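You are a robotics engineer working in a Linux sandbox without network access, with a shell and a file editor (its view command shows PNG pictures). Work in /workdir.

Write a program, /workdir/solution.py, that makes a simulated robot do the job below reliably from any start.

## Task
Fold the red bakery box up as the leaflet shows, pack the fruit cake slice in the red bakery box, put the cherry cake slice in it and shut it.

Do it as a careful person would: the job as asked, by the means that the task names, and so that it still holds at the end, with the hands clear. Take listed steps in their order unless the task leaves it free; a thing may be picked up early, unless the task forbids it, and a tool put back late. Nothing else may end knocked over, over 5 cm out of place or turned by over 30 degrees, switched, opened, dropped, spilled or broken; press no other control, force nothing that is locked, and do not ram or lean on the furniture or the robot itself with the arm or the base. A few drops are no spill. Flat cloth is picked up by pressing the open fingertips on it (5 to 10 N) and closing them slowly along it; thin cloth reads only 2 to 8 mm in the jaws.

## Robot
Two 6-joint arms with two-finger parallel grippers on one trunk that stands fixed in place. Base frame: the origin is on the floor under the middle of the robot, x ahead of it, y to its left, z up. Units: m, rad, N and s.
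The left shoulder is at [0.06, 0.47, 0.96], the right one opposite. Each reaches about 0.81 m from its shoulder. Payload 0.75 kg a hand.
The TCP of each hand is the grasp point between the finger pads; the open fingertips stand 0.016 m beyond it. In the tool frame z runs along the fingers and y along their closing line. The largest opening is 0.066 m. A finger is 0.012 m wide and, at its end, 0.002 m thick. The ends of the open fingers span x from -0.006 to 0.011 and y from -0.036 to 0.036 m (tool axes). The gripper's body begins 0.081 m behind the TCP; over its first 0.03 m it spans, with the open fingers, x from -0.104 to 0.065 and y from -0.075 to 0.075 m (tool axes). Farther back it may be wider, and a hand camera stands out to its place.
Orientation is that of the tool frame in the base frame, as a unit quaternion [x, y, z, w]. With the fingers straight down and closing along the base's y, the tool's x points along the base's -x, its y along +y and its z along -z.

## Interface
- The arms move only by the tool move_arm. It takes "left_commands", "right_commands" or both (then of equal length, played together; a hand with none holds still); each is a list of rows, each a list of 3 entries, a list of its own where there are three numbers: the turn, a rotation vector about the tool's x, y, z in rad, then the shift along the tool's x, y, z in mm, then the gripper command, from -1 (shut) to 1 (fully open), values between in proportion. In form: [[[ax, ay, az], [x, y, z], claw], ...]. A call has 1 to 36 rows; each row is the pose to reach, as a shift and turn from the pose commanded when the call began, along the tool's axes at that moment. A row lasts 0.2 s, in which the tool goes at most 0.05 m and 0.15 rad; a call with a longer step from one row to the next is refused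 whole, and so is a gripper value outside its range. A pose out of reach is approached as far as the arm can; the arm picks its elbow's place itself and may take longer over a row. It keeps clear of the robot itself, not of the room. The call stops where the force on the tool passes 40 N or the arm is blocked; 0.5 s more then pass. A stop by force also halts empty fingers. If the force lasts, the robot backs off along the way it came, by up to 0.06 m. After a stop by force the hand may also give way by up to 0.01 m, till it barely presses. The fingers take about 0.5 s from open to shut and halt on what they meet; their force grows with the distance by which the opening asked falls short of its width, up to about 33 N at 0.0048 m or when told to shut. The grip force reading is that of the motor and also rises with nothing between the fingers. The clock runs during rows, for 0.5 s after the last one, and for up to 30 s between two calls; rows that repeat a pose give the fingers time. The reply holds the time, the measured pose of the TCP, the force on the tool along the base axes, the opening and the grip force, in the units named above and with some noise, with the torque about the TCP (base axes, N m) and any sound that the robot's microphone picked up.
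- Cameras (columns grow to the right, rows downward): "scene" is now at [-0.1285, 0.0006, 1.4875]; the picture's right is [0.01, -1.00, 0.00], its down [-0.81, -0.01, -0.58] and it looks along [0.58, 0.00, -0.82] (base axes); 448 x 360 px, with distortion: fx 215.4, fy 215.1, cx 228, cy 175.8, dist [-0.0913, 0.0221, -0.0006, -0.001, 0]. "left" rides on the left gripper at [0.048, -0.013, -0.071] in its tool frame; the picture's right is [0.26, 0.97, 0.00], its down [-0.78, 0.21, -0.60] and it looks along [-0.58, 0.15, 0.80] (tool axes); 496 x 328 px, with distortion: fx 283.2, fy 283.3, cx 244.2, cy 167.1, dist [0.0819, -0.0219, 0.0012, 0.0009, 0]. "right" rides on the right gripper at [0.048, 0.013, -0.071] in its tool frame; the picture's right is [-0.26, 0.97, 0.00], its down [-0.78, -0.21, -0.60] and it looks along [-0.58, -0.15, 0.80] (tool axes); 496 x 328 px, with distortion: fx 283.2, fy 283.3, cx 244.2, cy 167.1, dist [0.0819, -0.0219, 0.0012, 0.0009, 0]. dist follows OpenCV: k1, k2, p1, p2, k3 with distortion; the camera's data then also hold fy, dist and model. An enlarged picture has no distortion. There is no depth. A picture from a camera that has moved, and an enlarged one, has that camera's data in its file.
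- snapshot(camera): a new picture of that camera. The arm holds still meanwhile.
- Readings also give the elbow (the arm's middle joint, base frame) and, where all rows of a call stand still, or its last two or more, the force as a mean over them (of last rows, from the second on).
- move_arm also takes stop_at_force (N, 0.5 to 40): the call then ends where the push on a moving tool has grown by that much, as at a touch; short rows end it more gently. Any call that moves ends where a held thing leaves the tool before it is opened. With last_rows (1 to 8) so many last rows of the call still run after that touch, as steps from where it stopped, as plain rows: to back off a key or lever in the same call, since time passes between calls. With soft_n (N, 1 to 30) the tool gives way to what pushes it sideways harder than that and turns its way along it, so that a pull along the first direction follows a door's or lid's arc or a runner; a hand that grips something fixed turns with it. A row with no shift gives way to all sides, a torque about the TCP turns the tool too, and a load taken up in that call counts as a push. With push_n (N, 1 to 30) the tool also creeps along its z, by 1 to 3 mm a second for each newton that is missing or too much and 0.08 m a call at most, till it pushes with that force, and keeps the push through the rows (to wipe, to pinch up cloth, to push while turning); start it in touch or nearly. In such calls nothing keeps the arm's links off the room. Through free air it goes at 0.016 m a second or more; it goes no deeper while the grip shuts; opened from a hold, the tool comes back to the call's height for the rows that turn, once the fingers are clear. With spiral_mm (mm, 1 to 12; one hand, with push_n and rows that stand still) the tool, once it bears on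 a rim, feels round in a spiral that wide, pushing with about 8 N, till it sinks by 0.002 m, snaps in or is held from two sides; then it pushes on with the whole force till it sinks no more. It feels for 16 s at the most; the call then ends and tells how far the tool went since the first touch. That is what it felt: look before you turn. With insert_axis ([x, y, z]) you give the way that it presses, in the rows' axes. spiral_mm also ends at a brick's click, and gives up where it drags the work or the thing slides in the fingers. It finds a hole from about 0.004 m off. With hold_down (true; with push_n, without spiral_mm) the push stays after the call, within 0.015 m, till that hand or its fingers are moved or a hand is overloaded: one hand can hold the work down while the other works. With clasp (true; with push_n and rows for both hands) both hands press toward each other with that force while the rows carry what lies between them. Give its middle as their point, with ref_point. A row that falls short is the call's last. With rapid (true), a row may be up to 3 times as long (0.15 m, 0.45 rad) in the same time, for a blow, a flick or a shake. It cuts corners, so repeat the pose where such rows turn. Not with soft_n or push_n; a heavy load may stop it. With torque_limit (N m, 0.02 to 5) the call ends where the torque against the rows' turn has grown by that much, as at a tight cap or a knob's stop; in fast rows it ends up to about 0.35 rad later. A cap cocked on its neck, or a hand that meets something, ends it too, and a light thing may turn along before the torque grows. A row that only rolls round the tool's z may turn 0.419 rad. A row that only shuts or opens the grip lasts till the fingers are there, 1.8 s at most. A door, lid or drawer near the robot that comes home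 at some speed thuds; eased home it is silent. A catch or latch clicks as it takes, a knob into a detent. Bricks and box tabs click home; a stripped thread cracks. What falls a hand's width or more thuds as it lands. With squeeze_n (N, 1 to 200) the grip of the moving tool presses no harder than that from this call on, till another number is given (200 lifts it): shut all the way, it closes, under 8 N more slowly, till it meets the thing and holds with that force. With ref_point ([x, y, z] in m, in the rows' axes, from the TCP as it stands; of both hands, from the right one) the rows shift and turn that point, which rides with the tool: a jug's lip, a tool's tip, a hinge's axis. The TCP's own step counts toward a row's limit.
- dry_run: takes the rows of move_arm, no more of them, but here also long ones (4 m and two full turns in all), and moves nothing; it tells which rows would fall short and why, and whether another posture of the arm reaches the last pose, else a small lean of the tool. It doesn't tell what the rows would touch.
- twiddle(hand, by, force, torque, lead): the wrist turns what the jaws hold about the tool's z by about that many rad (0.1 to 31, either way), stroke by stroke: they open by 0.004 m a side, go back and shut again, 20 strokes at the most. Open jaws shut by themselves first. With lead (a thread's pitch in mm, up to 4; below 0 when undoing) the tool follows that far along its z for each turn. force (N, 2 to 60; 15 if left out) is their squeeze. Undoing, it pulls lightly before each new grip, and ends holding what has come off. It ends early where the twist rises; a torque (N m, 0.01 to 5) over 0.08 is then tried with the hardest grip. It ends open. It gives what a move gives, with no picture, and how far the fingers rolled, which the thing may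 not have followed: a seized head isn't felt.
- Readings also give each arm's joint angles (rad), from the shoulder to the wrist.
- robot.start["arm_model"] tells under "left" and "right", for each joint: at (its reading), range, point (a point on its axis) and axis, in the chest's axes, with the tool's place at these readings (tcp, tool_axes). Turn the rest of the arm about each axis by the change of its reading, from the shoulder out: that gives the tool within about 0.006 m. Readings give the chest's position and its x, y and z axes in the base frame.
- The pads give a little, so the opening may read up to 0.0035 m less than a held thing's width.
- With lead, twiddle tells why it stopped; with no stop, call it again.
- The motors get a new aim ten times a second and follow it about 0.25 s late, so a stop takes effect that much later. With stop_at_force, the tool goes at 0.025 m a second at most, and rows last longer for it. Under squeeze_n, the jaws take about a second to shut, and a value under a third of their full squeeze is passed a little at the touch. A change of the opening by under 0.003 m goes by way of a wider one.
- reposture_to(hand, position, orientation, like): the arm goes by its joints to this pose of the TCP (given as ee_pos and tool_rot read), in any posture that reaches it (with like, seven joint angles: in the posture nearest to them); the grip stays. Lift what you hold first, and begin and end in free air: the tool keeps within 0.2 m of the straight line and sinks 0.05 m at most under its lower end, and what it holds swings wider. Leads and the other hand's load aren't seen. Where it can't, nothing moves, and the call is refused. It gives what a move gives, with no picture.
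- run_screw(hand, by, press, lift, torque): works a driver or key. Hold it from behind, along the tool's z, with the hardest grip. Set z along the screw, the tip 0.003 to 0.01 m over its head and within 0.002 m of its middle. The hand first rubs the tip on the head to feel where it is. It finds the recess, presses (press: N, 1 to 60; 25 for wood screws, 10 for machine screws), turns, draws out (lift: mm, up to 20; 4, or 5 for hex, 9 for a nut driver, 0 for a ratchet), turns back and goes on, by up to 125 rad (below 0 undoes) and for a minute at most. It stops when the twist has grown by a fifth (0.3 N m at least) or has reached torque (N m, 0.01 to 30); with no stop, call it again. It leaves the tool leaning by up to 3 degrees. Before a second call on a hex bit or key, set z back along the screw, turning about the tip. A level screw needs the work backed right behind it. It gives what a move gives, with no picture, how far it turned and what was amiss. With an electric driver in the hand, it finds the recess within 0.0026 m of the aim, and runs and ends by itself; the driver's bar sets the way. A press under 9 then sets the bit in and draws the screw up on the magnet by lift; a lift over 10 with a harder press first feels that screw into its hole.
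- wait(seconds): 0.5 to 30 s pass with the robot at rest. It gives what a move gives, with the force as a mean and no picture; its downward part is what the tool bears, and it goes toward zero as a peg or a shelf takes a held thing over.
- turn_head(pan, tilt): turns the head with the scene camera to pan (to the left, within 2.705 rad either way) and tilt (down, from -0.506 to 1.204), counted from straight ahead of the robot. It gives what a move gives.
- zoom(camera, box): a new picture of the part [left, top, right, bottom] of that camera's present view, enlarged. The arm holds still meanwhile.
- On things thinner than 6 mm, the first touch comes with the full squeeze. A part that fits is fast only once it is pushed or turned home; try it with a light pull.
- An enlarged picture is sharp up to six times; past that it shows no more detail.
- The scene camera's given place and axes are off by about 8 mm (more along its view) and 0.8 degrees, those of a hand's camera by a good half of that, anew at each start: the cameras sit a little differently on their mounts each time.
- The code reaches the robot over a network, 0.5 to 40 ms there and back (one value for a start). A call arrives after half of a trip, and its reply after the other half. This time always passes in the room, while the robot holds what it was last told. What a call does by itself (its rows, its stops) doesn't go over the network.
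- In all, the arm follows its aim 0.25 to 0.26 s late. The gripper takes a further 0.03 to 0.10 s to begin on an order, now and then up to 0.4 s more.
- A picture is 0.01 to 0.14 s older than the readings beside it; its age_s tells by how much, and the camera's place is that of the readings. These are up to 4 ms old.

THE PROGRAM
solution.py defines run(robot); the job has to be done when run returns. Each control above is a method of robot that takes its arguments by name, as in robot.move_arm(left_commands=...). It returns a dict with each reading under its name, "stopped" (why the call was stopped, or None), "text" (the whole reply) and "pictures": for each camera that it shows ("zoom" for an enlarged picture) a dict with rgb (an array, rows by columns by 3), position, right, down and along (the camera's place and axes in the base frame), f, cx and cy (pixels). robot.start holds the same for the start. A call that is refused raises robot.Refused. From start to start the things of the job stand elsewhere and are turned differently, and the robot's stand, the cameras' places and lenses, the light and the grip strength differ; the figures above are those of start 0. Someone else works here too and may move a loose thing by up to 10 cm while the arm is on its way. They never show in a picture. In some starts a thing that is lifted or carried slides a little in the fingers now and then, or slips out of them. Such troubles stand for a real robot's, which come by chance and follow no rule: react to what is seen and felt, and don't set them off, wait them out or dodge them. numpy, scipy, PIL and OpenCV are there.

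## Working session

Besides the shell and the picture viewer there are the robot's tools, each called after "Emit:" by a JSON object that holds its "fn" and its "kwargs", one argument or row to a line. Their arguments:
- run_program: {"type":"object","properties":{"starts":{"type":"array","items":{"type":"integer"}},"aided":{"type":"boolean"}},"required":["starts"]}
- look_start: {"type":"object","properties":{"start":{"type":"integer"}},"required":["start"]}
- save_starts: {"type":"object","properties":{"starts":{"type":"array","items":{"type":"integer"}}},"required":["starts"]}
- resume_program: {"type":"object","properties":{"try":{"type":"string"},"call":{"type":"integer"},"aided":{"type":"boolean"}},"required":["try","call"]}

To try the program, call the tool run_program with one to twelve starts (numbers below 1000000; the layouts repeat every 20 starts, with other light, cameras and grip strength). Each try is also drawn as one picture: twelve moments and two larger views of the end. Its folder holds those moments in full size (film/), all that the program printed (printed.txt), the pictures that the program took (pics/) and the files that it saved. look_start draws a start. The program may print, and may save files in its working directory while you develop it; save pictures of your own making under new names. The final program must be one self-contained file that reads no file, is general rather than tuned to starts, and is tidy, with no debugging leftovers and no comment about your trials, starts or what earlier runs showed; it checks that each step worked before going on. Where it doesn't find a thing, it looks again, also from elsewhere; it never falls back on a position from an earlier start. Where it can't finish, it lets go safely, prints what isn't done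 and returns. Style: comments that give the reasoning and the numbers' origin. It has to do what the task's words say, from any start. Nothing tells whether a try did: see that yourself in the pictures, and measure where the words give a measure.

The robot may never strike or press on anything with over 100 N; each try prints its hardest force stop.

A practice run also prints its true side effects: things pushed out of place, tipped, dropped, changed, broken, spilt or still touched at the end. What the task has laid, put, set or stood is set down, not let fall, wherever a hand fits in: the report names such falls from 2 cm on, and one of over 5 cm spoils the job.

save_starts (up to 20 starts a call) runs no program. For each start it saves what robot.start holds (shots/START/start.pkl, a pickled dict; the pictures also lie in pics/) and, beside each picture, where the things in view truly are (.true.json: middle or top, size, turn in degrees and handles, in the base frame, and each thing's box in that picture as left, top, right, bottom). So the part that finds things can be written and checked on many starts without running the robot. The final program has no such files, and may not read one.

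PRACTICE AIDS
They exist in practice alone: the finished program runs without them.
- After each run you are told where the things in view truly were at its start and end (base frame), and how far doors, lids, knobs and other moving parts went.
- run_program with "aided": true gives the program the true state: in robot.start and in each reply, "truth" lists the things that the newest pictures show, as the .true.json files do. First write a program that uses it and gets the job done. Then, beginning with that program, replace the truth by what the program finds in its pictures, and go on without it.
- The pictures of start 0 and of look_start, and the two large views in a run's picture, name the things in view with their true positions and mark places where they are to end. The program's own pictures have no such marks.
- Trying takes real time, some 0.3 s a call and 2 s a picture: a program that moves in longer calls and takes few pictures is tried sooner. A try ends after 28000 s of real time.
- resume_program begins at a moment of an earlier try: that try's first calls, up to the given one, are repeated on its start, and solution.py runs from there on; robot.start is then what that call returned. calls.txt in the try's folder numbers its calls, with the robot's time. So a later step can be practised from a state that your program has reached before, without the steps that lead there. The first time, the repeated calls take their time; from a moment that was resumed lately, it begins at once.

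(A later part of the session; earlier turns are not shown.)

```bash
cd /workdir; sed -n 105,146p src/h_job.py; sed -n 290,495p src/h_job.py; sed -n 720,817p src/h_job.py
```

```text
    def check_box(self):
        if self.find_box(sure=True) > 15:
            raise Displaced('the box has been moved')

    def clear_view(self, panels, states):
        """A scene picture of these panels in any of these states. A hand that hides them is taken away."""
        points = np.vstack([outline(state)[edges_of(panels)] for state in states])
        for option in (self.worker, self.holder, None):
            picture = self.picture('scene')
            at = project(self.world.camera_in_box(*picture), points)
            if sample(robot_mask(picture[1]['rgb']), at[None], 0).mean() < .15:
                break
            if option is not self.worker:
                self.let_go()
            self.ready(parked=[option.hand] if option else HANDS)
        return picture

    def measure(self, creases, expected, loose=False):
        """Measures the creases that a step has bent. `loose` says that no hand held the box meanwhile."""
        if self.sprung:
            self.let_go()
        world, before = self.world, self.world.angles()
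        # Any panel that stands may have been nudged.
        world.P[ANGLES, ANGLES] += np.diag([4. * (before[name] > 20) for name in CREASES])
        world.box_may_have_moved(4)
        world.expect({n: a for n, a in expected.items() if a != before[n]}, 5)
        pictures = [self.picture(self.worker.hand)] if self.worker else []
        pictures.insert(0, self.clear_view(moved_by(creases), (before, expected)))
        self.find_box(sure=not loose, or_else=[before])
        world.fit(*pictures[0], 20, moved_by(creases))
        best = best_angles([world.camera_in_box(*picture) for picture in pictures], before, expected, creases)
        world.expect({n: best[n] for c in creases for n in (('top', 'inner') if c == 'roll' else (c,))}, 4)
        if 'lock' in self.done:
            best = best_angles([world.camera_in_box(*pictures[0])], best, best, ('front', 'roll'))
            if best['front'] < 68:
                self.done, self.clicks = self.done ^ {'lock', 'lock lost'}, 0
                world.expect(bent({}, front=best['front'], roll=105), 6)
                world.expect(dict.fromkeys(SIDES + FRONT_EARS, 82), 5)
        for picture in pictures:
            world.fit(*picture, 12)

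        if options is None:
            raise Stuck('there is no place for the box at which the hands reach it')
        return options

    def prepare(self, paths, good_place, press=15., spots=FLOOR_SPOTS, walls=None, good=3., upto=None):
        """Chooses a working hand and a holding one, holds the box and brings the worker to its first waypoint."""
        planner, paths, here = self.planner, list(paths), self.world.pose
        states = [way.angles for way in paths[0][1][:upto]]
        states = [states[0], states[len(states) // 2], states[-3], states[-1]]
        if walls is None:  # a pull on a side wall can spring the lock, while jaws on the front wall keep it shut
            walls = ('front',) if 'lock' in self.done else standing_walls(states[0])
        if 'fruit' in self.done:
            spots = ()
        paths, holds = Paths(paths), Paths(hold_paths(spots, states, walls))

        def choose():
            workers, old = planner.options(HANDS, paths), self.holder
            holders = planner.options({OTHER[option.hand] for option in workers}, holds, 0)
            if old and np.array_equal(self.world.pose, here) and (
                    old.ways[2].touch[0] in walls or any(norm(old.ways[2].p[:2] - xy) < 1 for _, xy in spots)):
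                staying = old.ways[:2] + [old.ways[2]._replace(angles=state) for state in states]
                holders = planner.options([old.hand], [(-1., staying)], 0) + holders
            return planner.pair(workers, holders, upto=upto)

        worker, holder = self.arrange(choose, states, good_place, good)
        self.worker = worker
        if self.holder and holder.ways[1] is self.holder.ways[1]:
            self.ready(worker)
        else:
            self.let_go()
            self.ready(worker, holder)
            self.check_box()
            self.look(worker.hand, holder.hand)
            self.do(holder, 1, 2)
            self.holder = holder
            if holder.ways[2].touch[0] == 'table':
                self.bear(holder, press)
            else:
                self.grip(holder.hand, -1)
                self.follow({holder.hand: [holder.ways[2]._replace(force=-UP * 8)]})
                self.sprung = {name: self.world.angles()[name] for name in SIDES if name in holder.ways[2].touch}
                self.world.expect(dict.fromkeys(self.sprung, 90), 2)
            self.world.box_may_have_moved(3)
        self.look(worker.hand)
        return worker

    def prepare_alone(self, make_paths, good_place, good=3.):
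        """The same for one hand, with the other parked. The paths may depend on where the box is."""
        def choose():
            option = self.planner.best(self.planner.options(HANDS, make_paths(), .5))
            return option.cost, option

        worker = self.worker = self.arrange(choose, [self.world.angles()], good_place, good)
        self.let_go()
        self.ready(worker, parked=[OTHER[worker.hand]])
        self.check_box()
        return worker

    # Folding

    def pry(self, name):
        """Gives a flat side its first bend; True if a fingertip now gets under its edge."""
        angles = self.world.angles()
        if edge_height(angles, name) > 8:
            return True
        paths = Paths(pry_paths(angles, name))
        option = self.prepare_alone(lambda: paths, name)
        hand, (first, last) = option.hand, option.ways[3:5]
        self.look(hand)
        self.do(option, 1, 2)
        self.look(hand)
        self.do(option, 2, 3)
        self.do(option, 3, 4)
        # The rear tip stands on the table. The hand leans on till the pin takes the load over, which shows in the
        # torque (15 N that move by 65 mm make 1 N m) or in the rear tip's rising.
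        d, readings = np.array(FREE_EDGE[name][1]), []
        for t in np.linspace(0, 1, 15)[2:]:
            p, R = blend(first, last, t)
            self.follow({hand: [first._replace(p=p, R=R, force=last.force)]}, firm=True)
            p, R = self.tips(hand)
            readings.append([self.world.box()[0] @ np.cross(d, UP) @ self.reply[hand + '_torque'],
                             p[2] - R[2, 1] * np.sign(R[:, 1] @ d) * self.width(hand) / 2])
            if (readings[-1] - np.min(readings[-3:], 0) > [.5, .4]).any():
                break
        # The pin's friction bears some 14 N of squeeze, but only once it has all of the load.
        self.grip(hand, option.ways[5].claw, squeeze_n=7)
        self.do(option, 5, 6, firm=True)
        self.grip(hand, option.ways[5].claw, squeeze_n=14)
        self.do(option, 6, 8, firm=True)
        self.wait(3)
        held = self.width(hand) > 44  # the side is 51 mm wide
        self.do(option, 8, None)
        self.grip(hand, self.claw[hand], squeeze_n=200)
        self.measure((name,), bent(angles, **{name: 10 if held else 3}), loose=True)
        return held or edge_height(self.world.angles(), name) > 5

    def wedge(self, name, paths, good_place):
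        """Holds the box by its floor, and slides the other hand's finger along the table to a panel's edge.

        Gives that hand's option, and by how much the edge was met sooner than it should have been."""
        d = np.array(FREE_EDGE[name][1])
        spots = [(cost + abs(y) / 60, d[:2] * x + d[1::-1] * y)
                 for cost, x in ((1, 50), (.2, 30), (0, 0), (0, -30)) for y in (0, 30, -30)]
        option = self.prepare(paths, good_place, 17, spots, ())
        hand, bite = option.hand, option.ways[3]
        self.do(option, 1, 2)
        self.look(hand)
        self.do(option, 2, 3, shift=12)
        # Friction in the joints alone reads some 25 N on this slide, and the arm stops at 40 N. So it goes in steps.
        for short in (12, 9, 6, 4.5, 3, 1.5, 0):
            self.follow({hand: [bite._replace(p=bite.p - d * short)]}, 12)
            if norm(self.reply[hand + '_ft_force']) > 32:
                break
        return option, d * max(0, short - 3)

    def raise_side(self, name):
        if self.pry(name):
            angles = self.world.angles()
            option, _ = self.wedge(name, side_paths(angles, name), name)
            self.do(option, 4, -5, shift=12)
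            self.wait(6)  # a crease takes some seconds to set
            self.do(option, -5, None)
            self.measure((name,), bent(angles, **{name: 86}))

    def fold_ear(self, name):
        angles, side, locked = self.world.angles(), PANELS[name].parent, 'lock' in self.done
        if locked:
            option = self.prepare(ear_paths(angles, name), 'lid')
        else:  # a side that isn't held upright gives way first, and then the ear digs into the floor
            option = self.prepare(ear_paths(bent(angles, **{side: 90}), name), 'front', spots=(), walls=(side,))
        self.do(option, 1, 2)
        self.do(option, 2, -2)
        self.wait(5)
        self.follow({option.hand: option.ways[5:-3][::-1] + option.ways[-2:]})
        rest = .6 * option.ways[-3].angles[name] - 4
        self.measure((name,) if locked else (side, name), bent(angles, **{name: rest}))

    def raise_front(self):
        angles = self.world.angles()
        if edge_height(angles, 'inner') < 6:
            option, early = self.wedge('inner', lift_paths(angles), 'front')
            self.follow({option.hand: [way._replace(p=way.p - early) for way in option.ways[4:-2]]}, 12)
            self.wait(2)
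            self.do(option, -2, None)
            return self.measure(('front', 'roll'), bent(angles, front=4, roll=4))
        option, _ = self.wedge('inner', front_paths(angles), 'front')
        if angle_of(angles, 'roll') < 35:
            self.do_singly(option, 4, 16)
            self.wait(4)
            self.do_singly(option, 16, -8)
        self.do(option, -8, -4, shift=12)
        self.wait(3)
        self.do(option, -4, None)
        self.measure(('front', 'roll'), bent(angles, front=48, roll=max(50, angle_of(angles, 'roll'))))

    def roll_front(self):
        """Rolls the front wall's inner layer over the ears, and rocks it so that the tabs find their slots."""
        option = self.prepare(roll_paths(self.world.angles()), 'front')
        hand, rolling, home = option.hand, option.ways[2:-2], option.ways[-3]._replace(claw=-1)
        self.do(option, 1, 2)
        self.world.expect(bent({}, front=52, roll=100), 6)  # how it springs back if the tabs don't take
        self.follow({hand: rolling[:-4]}, 10)
        for way in rolling[-4:]:
            for _ in range(3):  # jaws that squeeze stick to the card, so they sink and close by turns
                for claw in (max(way.claw, claw_for(self.width(hand) + 3)), way.claw):
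                    self.follow({hand: [way._replace(claw=claw)]}, 8)
                if self.width(hand) < opening(way.claw) + 4:
                    break
        self.grip(hand, -1)
        for lean in (2, 4, 5, 6):  # leaning the shut jaws against the wall shears the inner layer down
            if self.clicks < 2:
                with suppress(Stuck):
                    self.follow({hand: [home._replace(R=rx(rad(angle)) @ home.R) for angle in (7, 7, -lean, -lean)]})
        self.follow({hand: [home]})
        self.do(option, -2, None)
        self.let_go()
        if self.clicks < 2:
            self.wait(3)
            self.measure(('front', 'roll'), self.world.angles())

    def lock_front(self):
        """The front wall is rolled till it stays up, and pressed on its top till both tabs have clicked home."""
        if self.world.angles()['front'] < 38:
            return self.raise_front()
        if self.world.angles()['front'] < 80 or self.clicks < 2:
            self.roll_front()
        if self.world.angles()['front'] < 80 and self.clicks < 2:
            return
        self.world.expect(dict(front=90, top=80, inner=100, **dict.fromkeys(SIDES + FRONT_EARS, 89.5)), .7)
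        paths = Paths(seat_paths(self.world.angles()))
        option = self.prepare_alone(lambda: paths, 'front')
        for i in (1, 2):
            self.look(option.hand)
            self.do(option, i, i + 1)
        for push in (16, 22, 26):
            self.follow({option.hand: [option.ways[2]._replace(force=-UP * push)]})
            if self.clicks >= 2:
                break
        self.do(option, 3, None)
        if self.clicks >= 2 or len(self.planner.failed) > 2:  # a wall that stands so much is fast, heard or not
            self.world.expect(dict(top=85, inner=95), .7)
            self.done = self.done - {'lock lost'} | {'lock'}
        self.measure(('front',), self.world.angles())

    def raise_back(self):
        angles = self.world.angles()
        self.world.expect(SHUT, 5)

    # The order of work

    def steps(self):
        """Each step's name, the test of its being done, what to do till it is, and how often."""
        def over(**least):
            return lambda: all(self.world.angles()[name] > angle for name, angle in least.items())

        def noted(name):
            return lambda: name in self.done

        def shut():
            angles = self.world.angles()
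            return angles['back'] > 80 and angles['back'] + angles['lid'] > 174

        yield 'finding the box', noted('begin'), self.begin, 3
        for name in SIDES[::1 if self.world.pose[2] > .3 else -1]:  # the side that is easier to reach comes first
            yield f'raising {name}', over(**{name: 68}), partial(self.raise_side, name), 14
        for name in FRONT_EARS:
            yield f'folding {name}', over(**{name: 60}), partial(self.fold_ear, name), 4
        yield 'raising the front wall', over(front=38, top=17), self.raise_front, 14
        yield 'locking the front wall', noted('lock'), self.lock_front, 7
        for name in BACK_EARS:
            yield f'folding {name}', over(**{name: 60}), partial(self.fold_ear, name), 4
        yield 'raising the back wall', over(back=25), self.raise_back, 4
        yield 'creasing the lid', noted('lean'), self.lean_lid, 3
        for name in WINGS:
            yield f'folding {name}', noted(name), partial(self.fold_wing, name), 10
        yield 'folding the flap', over(flap=35), self.fold_flap, 5
        for kind in ('fruit', 'cherry'):
            yield f'packing the {kind} cake slice', noted(kind), partial(self.pack, kind), 7
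        yield 'leaving room for the wings', noted('room'), self.make_room, 5
        yield 'shutting the box', shut, self.shut, 5

    def clear_hands(self):
        """Lets go of everything, backs each hand out along its fingers and parks it."""
        self.holder = self.worker = None
        self.let_go()
        for hand in HANDS:
            p, R = self.tips(hand)
            claw = max(self.claw[hand], claw_for(24)) if self.width(hand) > 1 else self.claw[hand]
            if p[2] < 200:
                self.goal.pop(hand, None)
                with suppress(Stuck):
                    self.follow({hand: [Way(p - R[:, 2] * away, R, claw, None) for away in (2, 4, 50)]})
        try:
            self.park()
        except Stuck:  # no way is known to be free: straight up is the likeliest
            lines = {h: joint_line(h, [q, q - [0, .3, 0, 0, 0, 0]]) for h, q in self.q.items()}
            self.play({h: [(q, self.claw[h], ZERO) for q in line] for h, line in lines.items()})
            self.park()

    def recover(self):
        """After an upset nothing is taken on trust: the box, its loose creases and the room are seen afresh."""
        self.clear_hands()
        if 'begin' not in self.done:
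            return
        self.world.box_may_have_moved(6)
        self.find_box(48)
        angles = self.world.angles()
        if 'lock' in self.done:
            groups = [LID] + [(name,) for name in (WINGS if angles['back'] > 25 else BACK_EARS)]
        else:
            groups = [(name,) for name in SIDES + FRONT_EARS] + [('front', 'roll')]
        for creases in groups:
            self.measure(creases, self.world.angles())
        self.see_room(self.snapshot('scene'))

    def work(self, name, finished, action, tries):
        self.planner.failed, reason = [], 'it did not take'
        for _ in range(tries):
            if finished() and 'lock lost' not in self.done:
                return
            try:
                (self.lock_front if 'lock lost' in self.done else action)()
            except Stuck as trouble:
                reason = str(trouble)
                print(f'{name}: {reason}')
                self.recover()
            if self.worker:
                self.planner.failed.append(self.worker)
        if not finished() or 'lock lost' in self.done:
            raise Stuck(reason)


def run(robot):
    job = Job(robot)
    steps = job.steps()
    for name, *step in steps:
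        try:
            job.work(name, *step)
        except (Stuck, robot.Refused) as trouble:
            with suppress(Stuck, robot.Refused):
                job.clear_hands()
            print(f'Not done: {name} ({trouble}); nor', ', '.join(later[0] for later in steps) or 'anything else')
            return
        print('Done:', name)
```

```bash
cd /workdir; sed -n 1,30p src/g_paths.py; sed -n 78,224p src/g_paths.py; cat src/f_rig.py
```

```text
# --------------------------------------------------------------------------------------------- the hands' paths

# Each function yields (cost, waypoints) for the ways in which one hand could do a thing. Creased card springs back
# to about 0.6 of its bend beyond the first 12 degrees, so a panel that is to stand upright is bent to about 140.

def upright_tool(flip, lean=0., slant=0.):
    """Fingers down and closing along y, leaning towards +y and slanting about their closing line."""
    return rx(rad(lean)) @ tool_frame(-UP, [0, flip, 0]) @ ry(rad(slant * flip))


def touching(angles, name, x, y, R):
    """The place of the tips at which the shut fingers just touch a panel's outer face."""
    Q, t = frames(angles)[name]
    points = SHUT_FINGERS @ (Q.T @ R).T + [x, y, 0]
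    depths = points[outside(RIMS[name], points) < 0, 2]
    return Q @ [x, y, -CARD / 2 - (depths.max() if len(depths) else 0)] + t


def pushing(angles, name, xy, R, off=0., away=0., touch=()):
    """Shut fingers on a panel's outer face, or `off` it and `away` along the tool."""
    return Way(touching(angles, name, *xy, R) - inward(angles, name) * off - R[:, 2] * away, R, -1, angles,
               (name,) + touch)


def standing_walls(angles):
    return tuple(name for name in SIDES if angles[name] > 70) + (('front',) if angles['inner'] > 80 else ())


def wall_grips(angles, walls):
    """Three waypoints: over a standing wall, astride it, and shut on it at half its height."""


def edge_height(angles, name):
    return on_panel(angles, name, *FREE_EDGE[name][0], -CARD / 2)[2]


def edge_tool(d, lean, slant, flip):
    """Jaws that close along d and point `lean` towards it, and the direction from the rear finger to the other."""
    ahead = d * np.cos(rad(lean)) + UP * np.sin(rad(lean))
    return tool_frame(d * np.sin(rad(lean)) - UP * np.cos(rad(lean)), ahead * flip) @ ry(rad(slant)), ahead


def pry_paths(angles, name):
    """No finger gets under flat card. So one fingertip pins the card just beyond the crease, the other's rubber pad
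    is squeezed against the cut edge, and the hand leans over the pin: friction carries the edge up."""
    xy, d = map(np.array, FREE_EDGE[name])
    touch, span = ('table',) + family(name), 58
    for along, slant, flip, most in product((0, -14, 14), (0, -8, 8), (1, -1), (24, 20)):
        pin = np.r_[xy + d[:2] * span + np.abs(d[1::-1]) * along, CARD]

        def way(lean, slack, up=0., push=0.):
            (R, ahead), width = edge_tool(d, lean, slant, flip), span + slack
            up += 5 * abs(R[2, 0]) + max(0, ahead[2] * width - CARD)
            return Way(pin - ahead * width / 2 + UP * up, R, claw_for(width if slack else 40), angles, touch,
                       (d * .2 * (not slack) - UP) * push)

        yield abs(slant) / 10 + abs(along) / 50 + (24 - most) / 8, (
            [way(6, 7, 60), way(6, 7, 10), way(6, 7, 0, 3), way(6, 7, 0, 16), way(-1, 7, 0, 18)]
            + [way(-lean, 0, 0, 15) for lean in (1, most / 2, most)] + [way(-most, 2, 7), way(8 - most, 2, 55)])


def wedges(angles, name, leans=(40, 32, 24)):
    """The rear finger of the open jaws goes under a raised edge like a wedge.

    Yields a cost, the waypoints that get it there, a function that makes further ones, and the hand's stance."""
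    xy, d = map(np.array, FREE_EDGE[name])
    touch = ('table',) + family('front' if name == 'inner' else name)
    for along, lean, slant, flip in product((0, -25, 25, -50, 50), leans, range(-20, 21, 10), (1, -1)):
        R, ahead = edge_tool(d, lean, slant, flip)

        def way(state, depth=12, width=50, push=0., back=0., up=0.):
            Q, lowest = frames(state)[name][0], 1.3 + 5 * abs(R[2, 0])
            edge = on_panel(state, name, *(xy + np.abs(d[1::-1]) * along), -CARD / 2)
            under = min(Q @ d, np.cross(np.cross(UP, d), ahead), key=lambda down: down @ Q[:, 2])
            p, force = edge + depth * under, Q[:, 2] * push
            if p[2] < lowest:  # on the table the wedge jams if driven on, so it is only brought to bear on the edge
                p = edge + under * max(0, edge[2] - lowest) / -under[2] + d * 2.5
                p[2], force = lowest, (d * 5 * (not back) - UP * 3) * (not up)
            return Way(p - d * back + UP * up + ahead * width / 2, R, claw_for(width), state, touch, force)

        yield ((leans[0] - lean) / 30 + abs(slant) / 20 + abs(along) / 100,
               [way(angles, back=16, up=up) for up in (60, 12, 0)] + [way(angles)], way, (along, lean, slant, flip))


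def side_paths(angles, name):
    """A side is swept over as far as its ears allow, which is 140 degrees."""
    for cost, ways, way, _ in wedges(angles, name):
        rest = bent(angles, **{name: 84})
        yield cost, ways + [way(bent(angles, **{name: max(a, angles[name])}), 12, width, push) for a, width, push in (
            (25, 50, 3), (45, 50, 4), (70, 46, 4), (100, 38, 4), (120, 30, 4), (137, 30, 5), (120, 30, 2), (100, 36, 0)
        )] + [way(rest, 14, 40, 0, *clear) for clear in ((0, 0), (10, 0), (25, 45))]


def lift_paths(angles):
    """The front is twice as long as a side, so a fingertip pushed against its cut edge lifts it by friction alone."""
    for cost, ways, way, _ in wedges(angles, 'inner', (50, 42, 34)):
        # The push is a force, since the arm is four times as stiff one way as another. It eases as the card curls.
        lifting = [way(bent(angles, front=front), depth)._replace(force=np.array([0, push, 1.5]))
                   for front, depth, push in ((5, 4, 6), (11, 5, 6), (17, 7, 4), (25, 8, 3), (35, 9, 2))]
        yield cost, ways + lifting + [way(lifting[-1].angles, back=25, up=up) for up in (0, 30)]


def front_paths(angles):
    """The front wall gets its top crease and is stood up.

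    Its tabs only reach the floor if the outer of the two creases along its top has been bent past square, and once
    the wall stands the ears are in the way of that. So the jaws first slide over the half raised wall, and press it
    back on to the table by a fingertip next to that crease, with the inner layer upright between them."""
    for cost, ways, way, (along, lean, slant, flip) in wedges(angles, 'inner'):
        def press(share, last=0., beyond=7., width=14., push=8., ahead_push=0.):
            front, (R, ahead) = (88 - lean) * share, edge_tool(np.array([0, 1, 0]), lean * share - last, slant, flip)
            state = bent(angles, front=front, top=(90 + last) * (1 - share) if width < 20 else 48)
            p = on_panel(state, 'front', along, -125.2 + beyond, CARD / 2 + 5 * abs(R[2, 0]))
            return Way(p - ahead * width / 2, R, claw_for(width) if width > CARD else -1, state, ways[0].touch,
                       np.array([0, ahead_push, -push * (1 - share)]))

        creased, creasings = angles, [(0, [])]
        if angle_of(angles, 'roll') < 35:
            creased, raised = bent(angles, front=8, top=50, inner=3), bent(angles, front=88 - lean)
            first = ([way(bent(angles, front=max(a, angles['front'])), push=1.5) for a in (16, 34)]
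                     + [way(raised, depth, width, 1.5) for depth, width in ((12, 50), (20, 21), (62, 21), (62, 14))]
                     + [press(share) for share in (.75, .5, .25, 0)] + [press(0, 0, 1.5, CARD)])
            last = [press(0, 0, 1.5, CARD, 0), press(0, 0, 5, 50, 0), way(creased, 30, back=12)]
            creasings = [(extra, first + [press(0, most, 1.5, CARD, 8, 7)] + last) for extra, most in ((0, 13), (1, 6))]
        # The push goes in close to the new crease, or that gives instead of the wall.
        raising = [way(bent(creased, front=max(a, creased['front']), top=top, inner=3), 41, 58, push)
                   for a, top, push in ((20, 55, 2), (42, 59, 3), (65, 61, 3), (87, 62, 3), (68, 56, 1))]
        leaving = [way(bent(creased, front=47), 41, 58, 0, *clear) for clear in ((0, 0), (14, 0), (28, 55))]
        for extra, creasing in creasings:
            yield cost + extra, ways + creasing + raising + leaving


def ear_paths(angles, name):
    """A fingertip pushes an upright ear round, far past square, and comes back with it. A back ear goes farther:
    if it rests more than 10 degrees short of square, its corner digs into the rising back wall."""
    xy, rest = np.sign(PANELS[name].outline[1]) * [108, 109], bent(angles, **{name: 70})
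    for extra, most in ((0, 155), (.6, 147), (1.5, 138)) if name in BACK_EARS else ((0, 138),):
        states = between_states(angles, bent(angles, **{name: most}), 7)
        for R in orientations((0, 12, 22, 30, 37, 44)):
            first, last = [inward(state, name) @ R[:, 2] for state in (states[0], states[-1])]
            if first > -.8 and last > -.45:
                yield extra + 2 * max(0, .2 - last) + tilt_of(R) / 40, (
                    [pushing(angles, name, xy, R, 18, 60), pushing(angles, name, xy, R, 16)]
                    + [pushing(state, name, xy, R) for state in states]
                    + [pushing(rest, name, xy, R, 8), pushing(rest, name, xy, R, 12, 55)])


def roll_paths(angles):
    """One finger rolls the inner layer over and down. The other one backs the front wall from outside, but only
    at the end: a pad that bears on the wall sticks there, and keeps the hand from sinking."""
    roll, front = angle_of(angles, 'roll'), angles['front']
    for x, slant, flip in product((-35, 35), range(-30, 31, 10), (1, -1)):
        def way(front, roll, lean, width=None, back=0., up=0., push=0., gap=0.):
            state, R = bent(angles, front=front, roll=roll), upright_tool(flip, lean, slant)
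            ahead, leading = R[:, 1] * flip, on_panel(state, 'inner', x, -167, -CARD / 2) + [0, -back, up]
            width = (leading[1] + 75.5 + gap) / ahead[1] if width is None else width
            return Way(leading - ahead * width / 2, R, claw_for(width), state, ('table',) + FRONT_WALL, -UP * push)

        leaving = [way(90, 180, 0, 30, -10), way(90, 180, 0, 30, -10, 50)]
        rolling = leaving[::-1] if front >= 80 else [  # a wall that stands already is only taken hold of
            way(front, roll, 20, 64, 22, 58), way(front, roll, 20, 64, *((18, 0) if front + roll < 120 else (0, 18))),
            way(75, roll + 12, 20, 64, 1), way(90, max(75, roll + 18), 20, 64, push=2),
            way(90, max(100, roll + 20), 20, 60, push=5), way(90, 125, 20, push=7, gap=7),
            way(90, 145, 20, push=7, gap=4), way(90, 160, 19, push=6, gap=1)]
        yield 1.2 + abs(slant) / 30, rolling + [way(90, 180, -6, push=6)] + leaving


def seat_paths(angles):
    """Shut fingertips, set across the wall's top, press its inner layer down."""
    for x, lean, slant, flip in product((0, -25, 25), range(-30, 31, 10), (0, 10, 20), (1, -1)):
        R = ry(rad(lean)) @ rx(rad(-slant)) @ tool_frame(-UP, [flip, 0, 0])
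        yield abs(x) / 60 + abs(lean) / 30 + slant / 20, [
            Way(np.array([x, -69.5, 56 + up]), R, -1, angles, FRONT_WALL, -UP * push)
            for up, push in ((50, 0), (9, 0), (0, 3), (9, 0), (50, 0))]


def tip_paths(angles):
# ----------------------------------------------------------------------------------------------- moving, looking

def blend(first, second, t):
    """A pose between two poses."""
    return first[0] + (second[0] - first[0]) * t, rotation(rotvec(second[1] @ first[1].T) * t) @ first[1]


def spans(first, second, shift, turn):
    return max(norm(second[0] - first[0]) / shift, norm(rotvec(second[1] @ first[1].T)) / turn)


class Rig:
    """Moves the fingertips to true poses in the box frame, making up for the arms' errors, sag and friction."""

    def __init__(self, robot):
        self.robot, self.reply, self.world = robot, robot.start, World()
        self.planner = Planner(self.world)
        self.scene = {k: v for k, v in robot.start['pictures']['scene'].items() if k != 'rgb'}
        self.q = {h: self.read_joints(h) for h in HANDS}
        self.aim = dict(self.q)  # the joint readings last aimed at
        self.laden = False  # whether a slice is in the jaws
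        self.command = {h: forward(h, q - sag_and_friction(h, q)[0]) for h, q in self.q.items()}
        self.heading = {h: np.zeros(6) for h in HANDS}  # the way each joint last turned, from -1 to 1
        self.goal = {}  # the pose in the box frame last aimed at, while it holds
        self.claw, self.force = dict.fromkeys(HANDS, 1.), dict.fromkeys(HANDS, ZERO)
        self.clicks = 0

    def read_joints(self, hand):
        """The joint readings, sharpened by the tool's pose, which is given to more digits."""
        q = np.delete(self.reply[hand + '_joint angles'], 2) * SIGNS[hand]
        (p, R), (p0, R0), J = read_pose(self.reply, hand), forward(hand, q), jacobian(hand, q)
        weighted = J.T * np.repeat([.0002, .002], 3) ** -2.
        return q + np.linalg.solve(weighted @ J + np.eye(6) / .001 ** 2, weighted @ np.r_[p - p0, rotvec(R @ R0.T)])

    def take(self, reply):
        self.reply = reply
        self.clicks += sum(line.count('click') for line in reply['text'].split('\n') if line.startswith('heard'))
        for hand in HANDS:
            q = self.read_joints(hand)
            self.world.arm_moved(hand, norm(q - self.q[hand]))
            self.q[hand] = q

    def tips(self, hand):
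        return self.world.tips(hand, self.q[hand])

    def width(self, hand):
        return self.reply[hand + '_grip_width'] * 1000

    def borne(self, hand):
        """The force with which the tool presses down."""
        return self.reply[hand + '_ft_force'][2]

    def wait(self, seconds):
        """If the robot stops this, the hands take up their poses again, pressing less."""
        try:
            self.check(self.robot.wait(seconds=seconds))
        except Stuck:
            self.play({hand: [(self.aim[hand], self.claw[hand], .7 * self.force[hand])] for hand in HANDS})

    def check(self, reply):
        self.take(reply)
        if reply['stopped'] or 'out of reach' in reply['text']:
            reason = (reply['stopped'] or 'a pose was out of reach').split(' (the readings')[0]
            for hand in HANDS:
                self.restate(hand)
            raise (Slipped if 'left the tool' in reason else Stuck)(reason)

    def restate(self, hand):
        """Rows count from the commanded pose, which a stop changes: this makes it a known one again."""
        q = self.q[hand]
        p, R = forward(hand, q - sag_and_friction(hand, q)[0])
        try:
            self.take(self.robot.reposture_to(hand=hand, position=p.tolist(),
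                                              orientation=Rotation.from_matrix(R).as_quat().tolist(),
                                              like=np.insert(q * SIGNS[hand], 2, 0).tolist()))
        except self.robot.Refused:
            p, R = read_pose(self.reply, hand)
        self.command[hand] = p, R

    def stand_still(self):
        """Forgets the aims that a stop has cut short."""
        self.aim, self.goal = dict(self.q), {}
        self.heading, self.force = {h: np.zeros(6) for h in HANDS}, dict.fromkeys(HANDS, ZERO)

    def give(self, hand, q, force):
        """How far the joints give while the tool presses with this force."""
        return jacobian(hand, q)[:3].T @ self.world.box()[0] @ force / STIFFNESS

    def commanded(self, hand, q, force, firm):
        """The pose to command so that the joints come to read q while the tool presses with this force."""
        q = q + self.give(hand, q, force)
        self.heading[hand] = np.clip(self.heading[hand] + (q - self.aim[hand]) / .002, -1, 1)
        if firm:  # whichever way the shoulder creeps, its friction is not to take anything off the press
            self.heading[hand][1] = 1
        self.aim[hand], self.force[hand] = q, force
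        sag, friction = sag_and_friction(hand, q)
        return forward(hand, q - sag + friction * self.heading[hand])

    def send(self, poses, **limits):
        """Sends lists of commanded (place, turn, claw), of equal length for both hands, within a row's limits."""
        rows, last = {h: [] for h in poses}, dict(self.command)
        for step in zip(*poses.values()):
            to = dict(zip(poses, step))
            count = int(max(spans(last[h], to[h], .048, .145) for h in poses)) + 1
            for h in poses:
                rows[h] += [(*blend(last[h], to[h], (k + 1) / count), to[h][2]) for k in range(count)]
            last = to
        for i in range(0, max(map(len, rows.values())), 36):
            arguments = {}
            for h in rows:
                (p0, R0), part = self.command[h], rows[h][i:i + 36]
                arguments[h + '_commands'] = [[rotvec(R0.T @ R).tolist(), (R0.T @ (p - p0) * 1000).tolist(),
                                               float(np.clip(claw, -1, 1))] for p, R, claw in part]
                self.command[h], self.claw[h] = part[-1][:2], part[-1][2]
            meant = {h: (*self.command[h], self.claw[h]) for h in HANDS}
            try:
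                self.check(self.robot.move_arm(**arguments, **limits))
            except Stuck as trouble:
                if self.laden or not isinstance(trouble, Slipped):
                    self.stand_still()
                    raise
                # Card that is being folded comes and goes between the pads, so the motion carries on.
                row = re.search(r'row (\d+)', str(trouble))
                rest = {h: path[i + int(row[1]) if row else i:] or path[-1:] for h, path in rows.items()}
                return self.send({h: rest.get(h, [meant[h]] * max(map(len, rest.values()))) for h in HANDS}, **limits)

    def play(self, paths, firm=False):
        """Plays lists of (joints, claw, force) for one hand or both."""
        count = max(map(len, paths.values()))
        self.send({h: [(*self.commanded(h, q, force, firm), claw) for q, claw, force in
                       path + path[-1:] * (count - len(path))] for h, path in paths.items()})

    def follow(self, ways, shift=20., turn=.13, firm=False):
        """Straight lines through each hand's waypoints; two hands pass theirs together."""
        at = {h: Way(*(self.goal.get(h) or self.tips(h)), self.claw[h], None, force=self.force[h]) for h in ways}
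        q, paths = dict(self.q), {h: [] for h in ways}
        for step in zip(*ways.values()):
            to = dict(zip(ways, step))
            count = int(max(max(spans(at[h], to[h], shift, turn), norm(to[h].force - at[h].force) / 8) for h in ways))
            for h, t in product(ways, np.linspace(0, 1, count + 2)[1:]):
                a, b = at[h], to[h]
                q[h] = self.world.joints(h, *blend(a, b, t), q[h])
                paths[h].append((q[h], a.claw + (b.claw - a.claw) * t, a.force + (b.force - a.force) * t))
            at = to
        self.goal.update({h: at[h][:2] for h in ways})
        self.play(paths, firm)

    def do(self, option, first, last, **pace):
        self.follow({option.hand: option.ways[first:last]}, **pace)

    def do_singly(self, option, first, last):
        """The jaws are quicker than the arm. A call for each waypoint keeps them from running ahead of it."""
        for way in option.ways[first:last]:
            self.follow({option.hand: [way]}, 12)

    def grip(self, hand, claw, **limits):
        self.send({hand: [(*self.command[hand], claw)]}, **limits)

    def travel(self, goals):
        """Through free air to each hand's (joints, claw): at once if the arms keep apart, else one by one."""
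        planner, orders = self.planner, [list(goals.items()), list(goals.items())[::-1]]
        if len(goals) == 2:  # where each hand is in the other's way, one is parked first
            orders += [[(hand, (PARKED[hand], goal[1])), first, (hand, goal)] for first, (hand, goal) in orders]
        for order in orders:
            at, legs = {h: (self.aim[h], self.claw[h]) for h in HANDS}, []
            for h, (q, claw) in order:
                line = planner.route(h, at[h][0], q, (at[h][1], claw), planner.spheres(OTHER[h], *at[OTHER[h]]))
                if line is None:
                    break
                legs.append({h: [(x, claw, ZERO) for x in line]})
                at[h] = q, claw
            else:
                break
        else:
            raise Stuck('no free way for the arms')
        if len(legs) == 2:
            both = {**legs[0], **legs[1]}
            if all(apart(*[planner.spheres(h, *path[min(i, len(path) - 1)][:2]) for h, path in both.items()]) > 20
                   for i in range(max(map(len, both.values())))):
                legs = [both]
        for leg in legs:
            for h in leg:
                self.goal.pop(h, None)
            self.play(leg)
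        for h, (q, claw) in goals.items():  # in free air, only a lost count of the rows leaves a hand this far off
            if spans(forward(h, self.q[h]), forward(h, q), .012, .06) > 1:
                self.restate(h)
                self.play({h: [(q, claw, ZERO)]})

    def ready(self, *options, parked=()):
        """Brings hands to the first waypoints of their options, and parks others."""
        goals = {o.hand: (self.world.joints(o.hand, *o.ways[0][:2], o.joints[0]), o.ways[0].claw) for o in options}
        goals.update({h: (PARKED[h], 1.) for h in parked if np.abs(self.aim[h] - PARKED[h]).max() > .02})
        if goals:
            self.travel(goals)

    def touched(self, hand, z, width=0.):
        """Tells the filter that the lower fingertip rests on something z over the table."""
        corners = SHUT_FINGERS[:8] + np.outer(np.repeat([1, -1], 4), [0, width / 2, 0])
        self.world.felt(hand, self.q[hand], TIP + corners[np.argmin(corners @ self.tips(hand)[1][2])], z)

    def snapshot(self, name):
        return self.robot.snapshot(camera=name)['pictures'][name]

    def zoom(self, xy, half):
        """An enlarged picture of the scene, `half` pixels to either side of a place on the table."""
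        size = np.array([half, .8 * half])
        middle = project(self.world.camera('scene', self.scene), np.r_[xy / 1000, TABLE + .02])
        middle = np.clip(middle, size, [447, 359] - size)
        box = np.r_[middle - size, middle + size].astype(int).tolist()
        return self.robot.zoom(camera='scene', box=box)['pictures']['zoom']

    def picture(self, name, half=70):
        """A picture of the box, and the joints it was taken at."""
        if name == 'scene':
            return name, self.zoom(placed(np.array([0, 50, 0]), self.world.pose)[:2], half), None
        return name, self.snapshot(name), self.q[name]

    def look(self, *names):
        for name in names:
            self.world.fit(*self.picture(name))

    def calibrate(self, hand, picture):
        p, R = read_pose(self.reply, hand)
        self.world.mount[hand] = fit_mount(seen_from(picture, R, p), self.width(hand))
```

```bash
cd /workdir; ls runs/128_start3006 runs/128_start3006/pics | head -150 | tr '\n' ' '; echo; sed -n 200,275p runs/128_start3006/calls.txt | cut -c1-220; cat runs/128_start3006/printed.txt; cat runs/128_start3013/printed.txt
```

```text
runs/128_start3006: calls.txt film film.png pics printed.txt solution.py  runs/128_start3006/pics: 000_left.json 000_left.png 000_right.json 000_right.png 000_scene.json 000_scene.png 002_scene.json 002_scene.png 003_zoom.json 003_zoom.png 005_zoom.json 005_zoom.png 006_left.json 006_left.png 007_right.json 007_right.png 010_zoom.json 010_zoom.png 011_left.json 011_left.png 012_right.json 012_right.png 013_zoom.json 013_zoom.png 015_zoom.json 015_zoom.png 016_left.json 016_left.png 019_left.json 019_left.png 039_left.json 039_left.png 040_zoom.json 040_zoom.png 042_zoom.json 042_zoom.png 043_zoom.json 043_zoom.png 046_zoom.json 046_zoom.png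 047_left.json 047_left.png 053_zoom.json 053_zoom.png 054_left.json 054_left.png 056_zoom.json 056_zoom.png 057_left.json 057_left.png 058_right.json 058_right.png 062_left.json 062_left.png 064_left.json 064_left.png 079_left.json 079_left.png 080_zoom.json 080_zoom.png 082_zoom.json 082_zoom.png 086_zoom.json 086_zoom.png 087_zoom.json 087_zoom.png 090_zoom.json 090_zoom.png 091_left.json 091_left.png 093_left.json 093_left.png 112_left.json 112_left.png 113_zoom.json 113_zoom.png 114_zoom.json 114_zoom.png 117_zoom.json 117_zoom.png 118_right.json 118_right.png 119_left.json 119_left.png 122_right.json 122_right.png 124_right.json 124_right.png 138_right.json 138_right.png 139_zoom.json 139_zoom.png 141_zoom.json 141_zoom.png 142_zoom.json 142_zoom.png 146_zoom.json 146_zoom.png 147_left.json 147_left.png 153_zoom.json 153_zoom.png 154_left.json 154_left.png 157_zoom.json 157_zoom.png 158_right.json 158_right.png 159_left.json 159_left.png 163_right.json 163_right.png 170_right.json 170_right.png 171_zoom.json 171_zoom.png 172_zoom.json 172_zoom.png 175_zoom.json 175_zoom.png 176_right.json 176_right.png 177_left.json 177_left.png 181_right.json 181_right.png 188_right.json 188_right.png 189_zoom.json 189_zoom.png 190_zoom.json 190_zoom.png 193_zoom.json 193_zoom.png 194_right.json 194_right.png 195_left.json 195_left.png 198_right.json 198_right.png 200_right.json 
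200 244.5 s move_arm
201 244.5 s zoom
202 244.6 s snapshot
203 249.3 s move_arm
204 249.3 s zoom
205 249.4 s snapshot
206 249.4 s snapshot
207 250.6 s move_arm
208 251.7 s move_arm
209 251.7 s snapshot
210 252.7 s move_arm
211 252.7 s snapshot
212 253.7 s move_arm
213 254.4 s move_arm
214 255.1 s move_arm
215 255.8 s move_arm
216 256.9 s move_arm
217 258.0 s move_arm
218 259.0 s move_arm
219 260.0 s move_arm
220 261.3 s move_arm
221 262.0 s move_arm
222 262.9 s move_arm
223 263.8 s move_arm
224 264.7 s move_arm
225 265.6 s move_arm
226 266.6 s move_arm
227 267.3 s move_arm
228 271.8 s wait
229 272.7 s move_arm
230 273.6 s move_arm
231 275.3 s move_arm
232 278.1 s move_arm
233 281.6 s wait
234 283.8 s move_arm
235 283.8 s snapshot
236 283.8 s zoom
237 286.7 s move_arm
238 286.7 s zoom
239 288.7 s move_arm
240 291.2 s move_arm
241 291.2 s zoom
242 291.2 s zoom
243 295.0 s move_arm
244 295.1 s zoom
245 295.1 s snapshot
246 295.1 s snapshot
247 296.3 s move_arm
248 297.2 s move_arm
249 297.2 s snapshot
250 298.4 s move_arm
251 301.3 s move_arm
252 302.8 s move_arm
253 303.5 s move_arm
254 304.4 s move_arm
255 305.3 s move_arm
256 306.0 s move_arm
257 306.7 s move_arm
258 308.6 s move_arm
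259 309.8 s move_arm
260 310.5 s move_arm
261 312.2 s move_arm
262 313.9 s move_arm
263 315.6 s move_arm
264 317.6 s move_arm
265 318.3 s move_arm
266 319.6 s move_arm
267 321.3 s move_arm
268 324.8 s wait
269 324.8 s snapshot
270 324.8 s zoom
271 328.0 s move_arm
272 328.0 s zoom
273 328.0 s zoom
274 331.8 s move_arm
275 331.8 s zoom
Done: finding the box
Done: raising sideR
Done: raising sideL
Done: folding front earR
Done: folding front earL
Done: raising the front wall
Not done: locking the front wall (it did not take); nor folding back earR, folding back earL, raising the back wall, creasing the lid, folding wingR, folding wingL, folding the flap, packing the fruit cake slice, packing the cherry cake slice, leaving room for the wings, shutting the box
Done: finding the box
Done: raising sideR
Done: raising sideL
Done: folding front earR
Done: folding front earL
Done: raising the front wall
locking the front wall: stopped in row 1 (right hand): the force on the tool passed its limit at 40 N
locking the front wall: stopped in row 4 (right hand): the force on the tool passed its limit at 40 N
Not done: locking the front wall (stopped in row 4 (right hand): the force on the tool passed its limit at 40 N); nor folding back earR, folding back earL, raising the back wall, creasing the lid, folding wingR, folding wingL, folding the flap, packing the fruit cake slice, packing the cherry cake slice, leaving room for the wings, shutting the box
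```

```bash
cd /workdir; cat dev/hooks.py 2>/dev/null | head -120; cat dev/build.sh; cat dev/e_call.py; cat dev/e_cr.py; cat dev/mont.py
```

```text
# DEV HOOKS
import time, pickle, traceback
np.set_printoptions(precision=1,suppress=True,linewidth=200)
DBG={'views':[],'f':open('log.txt','w'),'states':{},'t':{},'calls':0,'truth':{},'seen':{},'t0':time.time(),'verbose':globals().get('VERBOSE',0)}
TRUE={'sideR':'right side','sideL':'left side','front earR':'right front ear','front earL':'left front ear','back earR':'right back ear','back earL':'left back ear','front':'front wall','top':'wall top','inner':'inner wall','back':'back wall','lid':'lid','wingR':'right lid wing','wingL':'left lid wing','flap':'lid flap'}
_print=print
def log(*a): _print(*a,file=DBG['f'],flush=True)
def print(*a): _print(*[str(x)[:90] for x in a]); log('>>',*a)
def short(n): return n.replace('front ear','fe').replace('back ear','be')
def true_angles(): return {n:DBG['truth']['red bakery box '+v]['now'] for n,v in TRUE.items() if 'red bakery box '+v in DBG['truth']}
def news():
    old=DBG['seen']; new={k:v for k,v in true_angles().items() if abs(v-old.get(k,0))>2.4}; old.update(new); out=' '.join(f'{short(k)}={v:.0f}' for k,v in new.items())
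    for k in ('red bakery box','fruit cake slice','cherry cake slice'):
        b=DBG['truth'].get(k)
        if b:
            v=np.r_[np.array(b['centre'])*1000-[0,0,740],b['yaw'],b['tilt']]
            if np.abs(v-old.get(k,999)).max()>2.5: old[k]=v; out+=' <%s %.0f %.0f z%.0f %.0f t%.0f>'%(k[0],*v)
    return out
def describe(o):
    R=o.ways[1].R; return f"{o.hand[0]}{o.cost:.1f}/g{min(o.gap,99):.0f}/az{np.degrees(np.arctan2(R[1,2],R[0,2])):.0f}t{tilt_of(R):.0f}{o.ways[min(2,len(o.ways)-1)].p.round().astype(int).tolist()}".replace(' ','')
def snap(s):
    d={k:v for k,v in s.__dict__.items() if k not in('robot','reply','world','planner','holder','worker')}
    d.update(w=s.world.__dict__,blocks={k:tuple(v) for k,v in s.planner.blocks.items()},table=s.planner.table,holder=s.holder and (s.holder.cost,s.holder.hand,[tuple(x) for x in s.holder.ways]),step=DBG.get('step',0),dbg=(DBG['calls'],DBG['truth']))
    DBG['states'][DBG['calls']]=pickle.dumps(d)
def restore(robot,blob):
    d=pickle.loads(blob); s=Job.__new__(Job); s.world=World(); s.world.__dict__.update(d.pop('w')); s.planner=Planner(s.world); s.planner.blocks={k:Block(*v) for k,v in d.pop('blocks').items()}; s.planner.table=d.pop('table'); DBG['step']=d.pop('step'); DBG['calls'],DBG['truth']=d.pop('dbg')
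    s.sprung={}; s.laden=False; s.fallen=set(); s.__dict__.update(d); s.holder=s.holder and Option(*s.holder[:2],[Way(*x) for x in s.holder[2]],None,None); s.worker=None; s.robot=robot; s.reply=robot.start
    if 'left_ee_pos' not in s.reply: s.wait(.5)
    return s
class Timed:
    def __init__(s,r): s.r=r; s.start=r.start; s.Refused=r.Refused; s.note(r.start)
    def note(s,o): DBG['truth'].update({t['name']:t for t in o.get('truth') or []})
    def __getattr__(s,n):
        def f(**k):
            t=time.time(); o=getattr(s.r,n)(**k); DBG['calls']+=1; e=DBG['t'].setdefault(n,[0,0]); e[0]+=1; e[1]+=time.time()-t; s.note(o)
            for l in o.get('text','').split('\n'):
                if l.startswith(('heard','stopped')) or 'out of reach' in l: log('!!',DBG['calls'],l[:110])
            if time.time()-DBG['t0']>globals().get('LIMIT',3000): raise TimeoutError
            return o
        return f
def wrap(cls,name):
    old=getattr(cls,name)
    def deco(f): setattr(cls,name,lambda s,*a,**k:f(s,lambda:old(s,*a,**k),*a,**k))
    return deco
def trace(s,tag,h): log(f"#{DBG['calls']}",tag,news(),f"{h[0]}{s.tips(h)[0].round().astype(int)} F{np.round(s.reply[h+'_ft_force']).astype(int)} w{s.width(h):.1f}")
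@wrap(Rig,'follow')
def _(s,call,ways,*a,**k):
    call()
    if DBG['verbose']:
        for h,w in ways.items(): trace(s,f'to{w[-1].p.round().astype(int)}',h)
@wrap(Rig,'grip')
def _(s,call,h,*a,**k):
    call()
    if DBG['verbose']: trace(s,'grip',h)
@wrap(Job,'arrange')
def _(s,call,*a):
    snap(s); t=time.time(); c=DBG['calls']; o=call(); log(f"#{c} plan",*map(describe,o if isinstance(o,tuple) else [o]),f'{time.time()-t:.0f}s'); return o
@wrap(Job,'move_box')
def _(s,call,o):
    goal=s.world.pose; goal=np.r_[placed(o.ways[-1].carried,goal)[:2],goal[2]+o.ways[-1].carried[2]]; call(); log(f"#{DBG['calls']} moved",describe(o),(goal*[1,1,57.3]).round(),(s.world.pose*[1,1,57.3]).round(),news())
@wrap(Job,'measure')
def _(s,call,creases,expected,**k):
    x,P=s.world.x.copy(),s.world.P.copy(); n=len(DBG['views']); b=s.world.angles(); call(); a,t=s.world.angles(),true_angles(); DBG.setdefault('measures',[]).append((DBG['calls'],creases,expected,b,None,n,len(DBG['views']),t))
    log(f"#{DBG['calls']} t{s.reply['time_s']:.0f} measured",*[f"{short(c)} {a[c]:.0f}({t.get(c,np.nan):.0f})" for c in CREASES if c in creases or abs(a[c]-t.get(c,a[c]))>6 or 'roll' in creases and c in('top','inner')],(s.world.pose*[1,1,57.3]).round(),news())
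@wrap(Job,'find_slice')
def _(s,call,kind,near):
    o=call(); log(f"#{DBG['calls']}",kind,(o[0]*[1,1,57.3]).round(),o[1],news()); return o
_fit_slice=fit_slice
def fit_slice(c,pose,z,*a):
    o=_fit_slice(c,pose,z,*a); DBG['views'].append((DBG['calls'],'slice',c,(pose,z),None,None,dict(DBG['truth']),None))
    if DBG['verbose']>1: log('slice fit',relative(pose,o[0])*[1,1,57.3],round(float(o[1]),2))
    return o
def draw(c,ang,sc=1.5):
    im=cv2.resize(c['rgb'],None,fx=sc,fy=sc,interpolation=cv2.INTER_CUBIC); P=edge_points(ang,c['position'])[0]; v=~hidden(ang,c['position'],P)&((P-c['position'])@c['along']>20)
    for u in (project(c,P[v])+.5)*sc-.5:
        if np.abs(u).max()<5000: cv2.circle(im,(int(round(u[0])),int(round(u[1]))),1,(0,255,0),-1)
    return im
@wrap(World,'fit')
def _(w,call,name,c,q,*a):
    DBG['views'].append((DBG['calls'],name,{**c,'rgb':cv2.imencode('.jpg',c['rgb'],[1,96])[1]},q,w.x.copy(),w.P.astype(np.float32),dict(DBG['truth']),dict(w.mount))); call()
    cv2.imwrite(f"v{DBG['calls']:03d}_{len(DBG['views'])%10}{name}.jpg",draw(w.camera_in_box(name,c,q),w.angles())[...,::-1])
def shot(s,tag,k=45): cv2.imwrite(f's_{tag}.jpg',s.zoom(s.world.pose[:2],k)['rgb'][...,::-1])
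def steps(s,last=None,verbose=()):
    for i,(name,fin,act,tries) in enumerate(s.steps()):
        def action(): snap(s); act()
        step=(fin,action,min(tries,globals().get("TRIES",3)))
        if i<DBG.get('step',0): continue
        DBG['step']=i; old=DBG['verbose']; DBG['verbose']=old or any(v in name for v in verbose); s.work(name,*step); DBG['verbose']=old; log(f"== {name} #{DBG['calls']} t{s.reply['time_s']:.0f} real {time.time()-DBG['t0']:.0f}")
        if last and last in name: break
def run(robot):
    import base64
    robot=Timed(robot); s=DBG['job']=restore(robot,base64.b64decode(RESUME[min(RESUME,key=lambda t:abs(t-robot.start['time_s']))])) if 'RESUME' in globals() else Job(robot)
    try: test(s)
    except Stuck as e: log('STUCK',e)
    except Exception: log(traceback.format_exc()[-500:])
    finally:
        snap(s); pickle.dump((DBG['views'],DBG.get('measures')),open('views.pkl','wb')); pickle.dump(DBG['states'],open('states.pkl','wb')); log('END',round(time.time()-DBG['t0']),s.reply['time_s'],{k:(v[0],round(v[1])) for k,v in DBG['t'].items()},news())
_best_angles=best_angles
def best_angles(cameras,before,expected,creases):
    o=_best_angles(cameras,before,expected,creases)
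    if creases==('back','lid') and expected['back']>80: t=true_angles(); log('swing check',[(round(o[k]),round(t.get(k,-1))) for k in creases])
    return o
cd /workdir; if [ $# = 0 ]; then cat src/[a-h]_*.py > solution.py; else cat src/[a-h]_*.py dev/hooks.py "$@" > solution.py; fi; python -m py_compile solution.py
LIMIT=5000
TRIES=globals().get("TRIES",1 if "RESUME" in globals() else 14)
@wrap(Rig,'follow')
def _(s,call,ways,*a,**k):
    v=DBG['verbose']; DBG['verbose']=0
    try: call()
    finally:
        DBG['verbose']=v
        if v:
            s.snapshot('scene')
            if 'RESUME' in globals(): cv2.imwrite(f"s_{DBG['calls']}.jpg",s.zoom(s.world.pose[:2]+[30,50],70)['rgb'][...,::-1])
            log(f"#{DBG['calls']-1}",news(),*[f"{h[0]}{w[-1].p.round().astype(int)}>{(s.tips(h)[0]-w[-1].p).round().astype(int)}" for h,w in ways.items()])
@wrap(Job,'wait')
def _(s,call,t):
    call(); s.snapshot('scene')
    if s.worker: trace(s,'wait',s.worker.hand)
def test(s): steps(s,verbose=())
@wrap(Rig,'restate')
def _(s,call,h):
    a,b=forward(h,s.q[h]),forward(h,s.aim[h]); log('restate',h,round(norm(a[0]-b[0])*1000),round(norm(rotvec(a[1]@b[1].T)),3)); call()
@wrap(Rig,'travel')
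def _(s,call,goals):
    call()
    for h in goals:
        a,b=forward(h,s.q[h]),forward(h,s.aim[h]); DBG.setdefault('dev',[]).append((norm(a[0]-b[0])*1000,norm(rotvec(a[1]@b[1].T))))
        if spans(a,b,.007,.035)>1: log('off',h,np.round(DBG['dev'][-1],3).tolist())
LIMIT=3000
def test(s):
    angles=s.world.angles()
    option,_=s.wedge('inner',front_paths(angles),'front'); h=option.hand
    for i in range(4,14):
        try: s.do(option,i,i+1,shift=12)
        finally:
            cv2.imwrite(f"s_{i}.jpg",s.snapshot(h)['rgb'][...,::-1]); cv2.imwrite(f"z_{i}.jpg",s.zoom(s.world.pose[:2]+[0,-90],40)['rgb'][...,::-1]); trace(s,f'w{i}{option.ways[i].p.round().astype(int)}',h)
import sys,glob
from PIL import Image, ImageDraw
# usage: mont.py cols scale files...
cols=int(sys.argv[1]); sc=float(sys.argv[2]); fs=sys.argv[3:]
ims=[Image.open(f).convert('RGB') for f in fs]
w=int(max(i.width for i in ims)*sc); h=int(max(i.height for i in ims)*sc)
W=Image.new('RGB',(w*cols,h*((len(ims)+cols-1)//cols)))
for i,(f,im) in enumerate(zip(fs,ims)):
    im=im.resize((int(im.width*sc),int(im.height*sc)),Image.LANCZOS); ImageDraw.Draw(im).text((3,3),f.split('/')[-1][:-4],fill=(0,255,0)); W.paste(im,((i%cols)*w,(i//cols)*h))
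W.save('/workdir/pics/m.png')
```

```bash
cd /workdir; P=runs/128_start3006/pics; ls $P | grep png | awk -F_ '$1>=200 && $1<=360' | tr '\n' ' '; python dev/mont.py 4 0.9 $P/209*.png $P/235*.png $P/236*.png $P/238*.png $P/244*.png $P/249*.png $P/269*.png $P/270*.png $P/273*.png $P/275*.png $P/31[4-5]*.png
```

```text
200_right.png 213_right.png 214_zoom.png 216_zoom.png 220_zoom.png 221_zoom.png 224_zoom.png 225_left.png 230_zoom.png 231_left.png 233_zoom.png 234_right.png 235_left.png 238_right.png 241_right.png 267_right.png 268_zoom.png 270_zoom.png 273_zoom.png 274_zoom.png 276_zoom.png 277_right.png 278_left.png 282_right.png 303_right.png 304_zoom.png 306_zoom.png 307_zoom.png 310_zoom.png 311_right.png 312_left.png 315_right.png 351_right.png 352_zoom.png 354_zoom.png 355_zoom.png 357_zoom.png 358_right.png 359_left.png Traceback (most recent call last):
  File "/workdir/dev/mont.py", line 5, in <module>
    ims=[Image.open(f).convert('RGB') for f in fs]
         ~~~~~~~~~~^^^
    fp = builtins.open(filename, "rb")
FileNotFoundError: [Errno 2] No such file or directory: 'runs/128_start3006/pics/209*.png'
```

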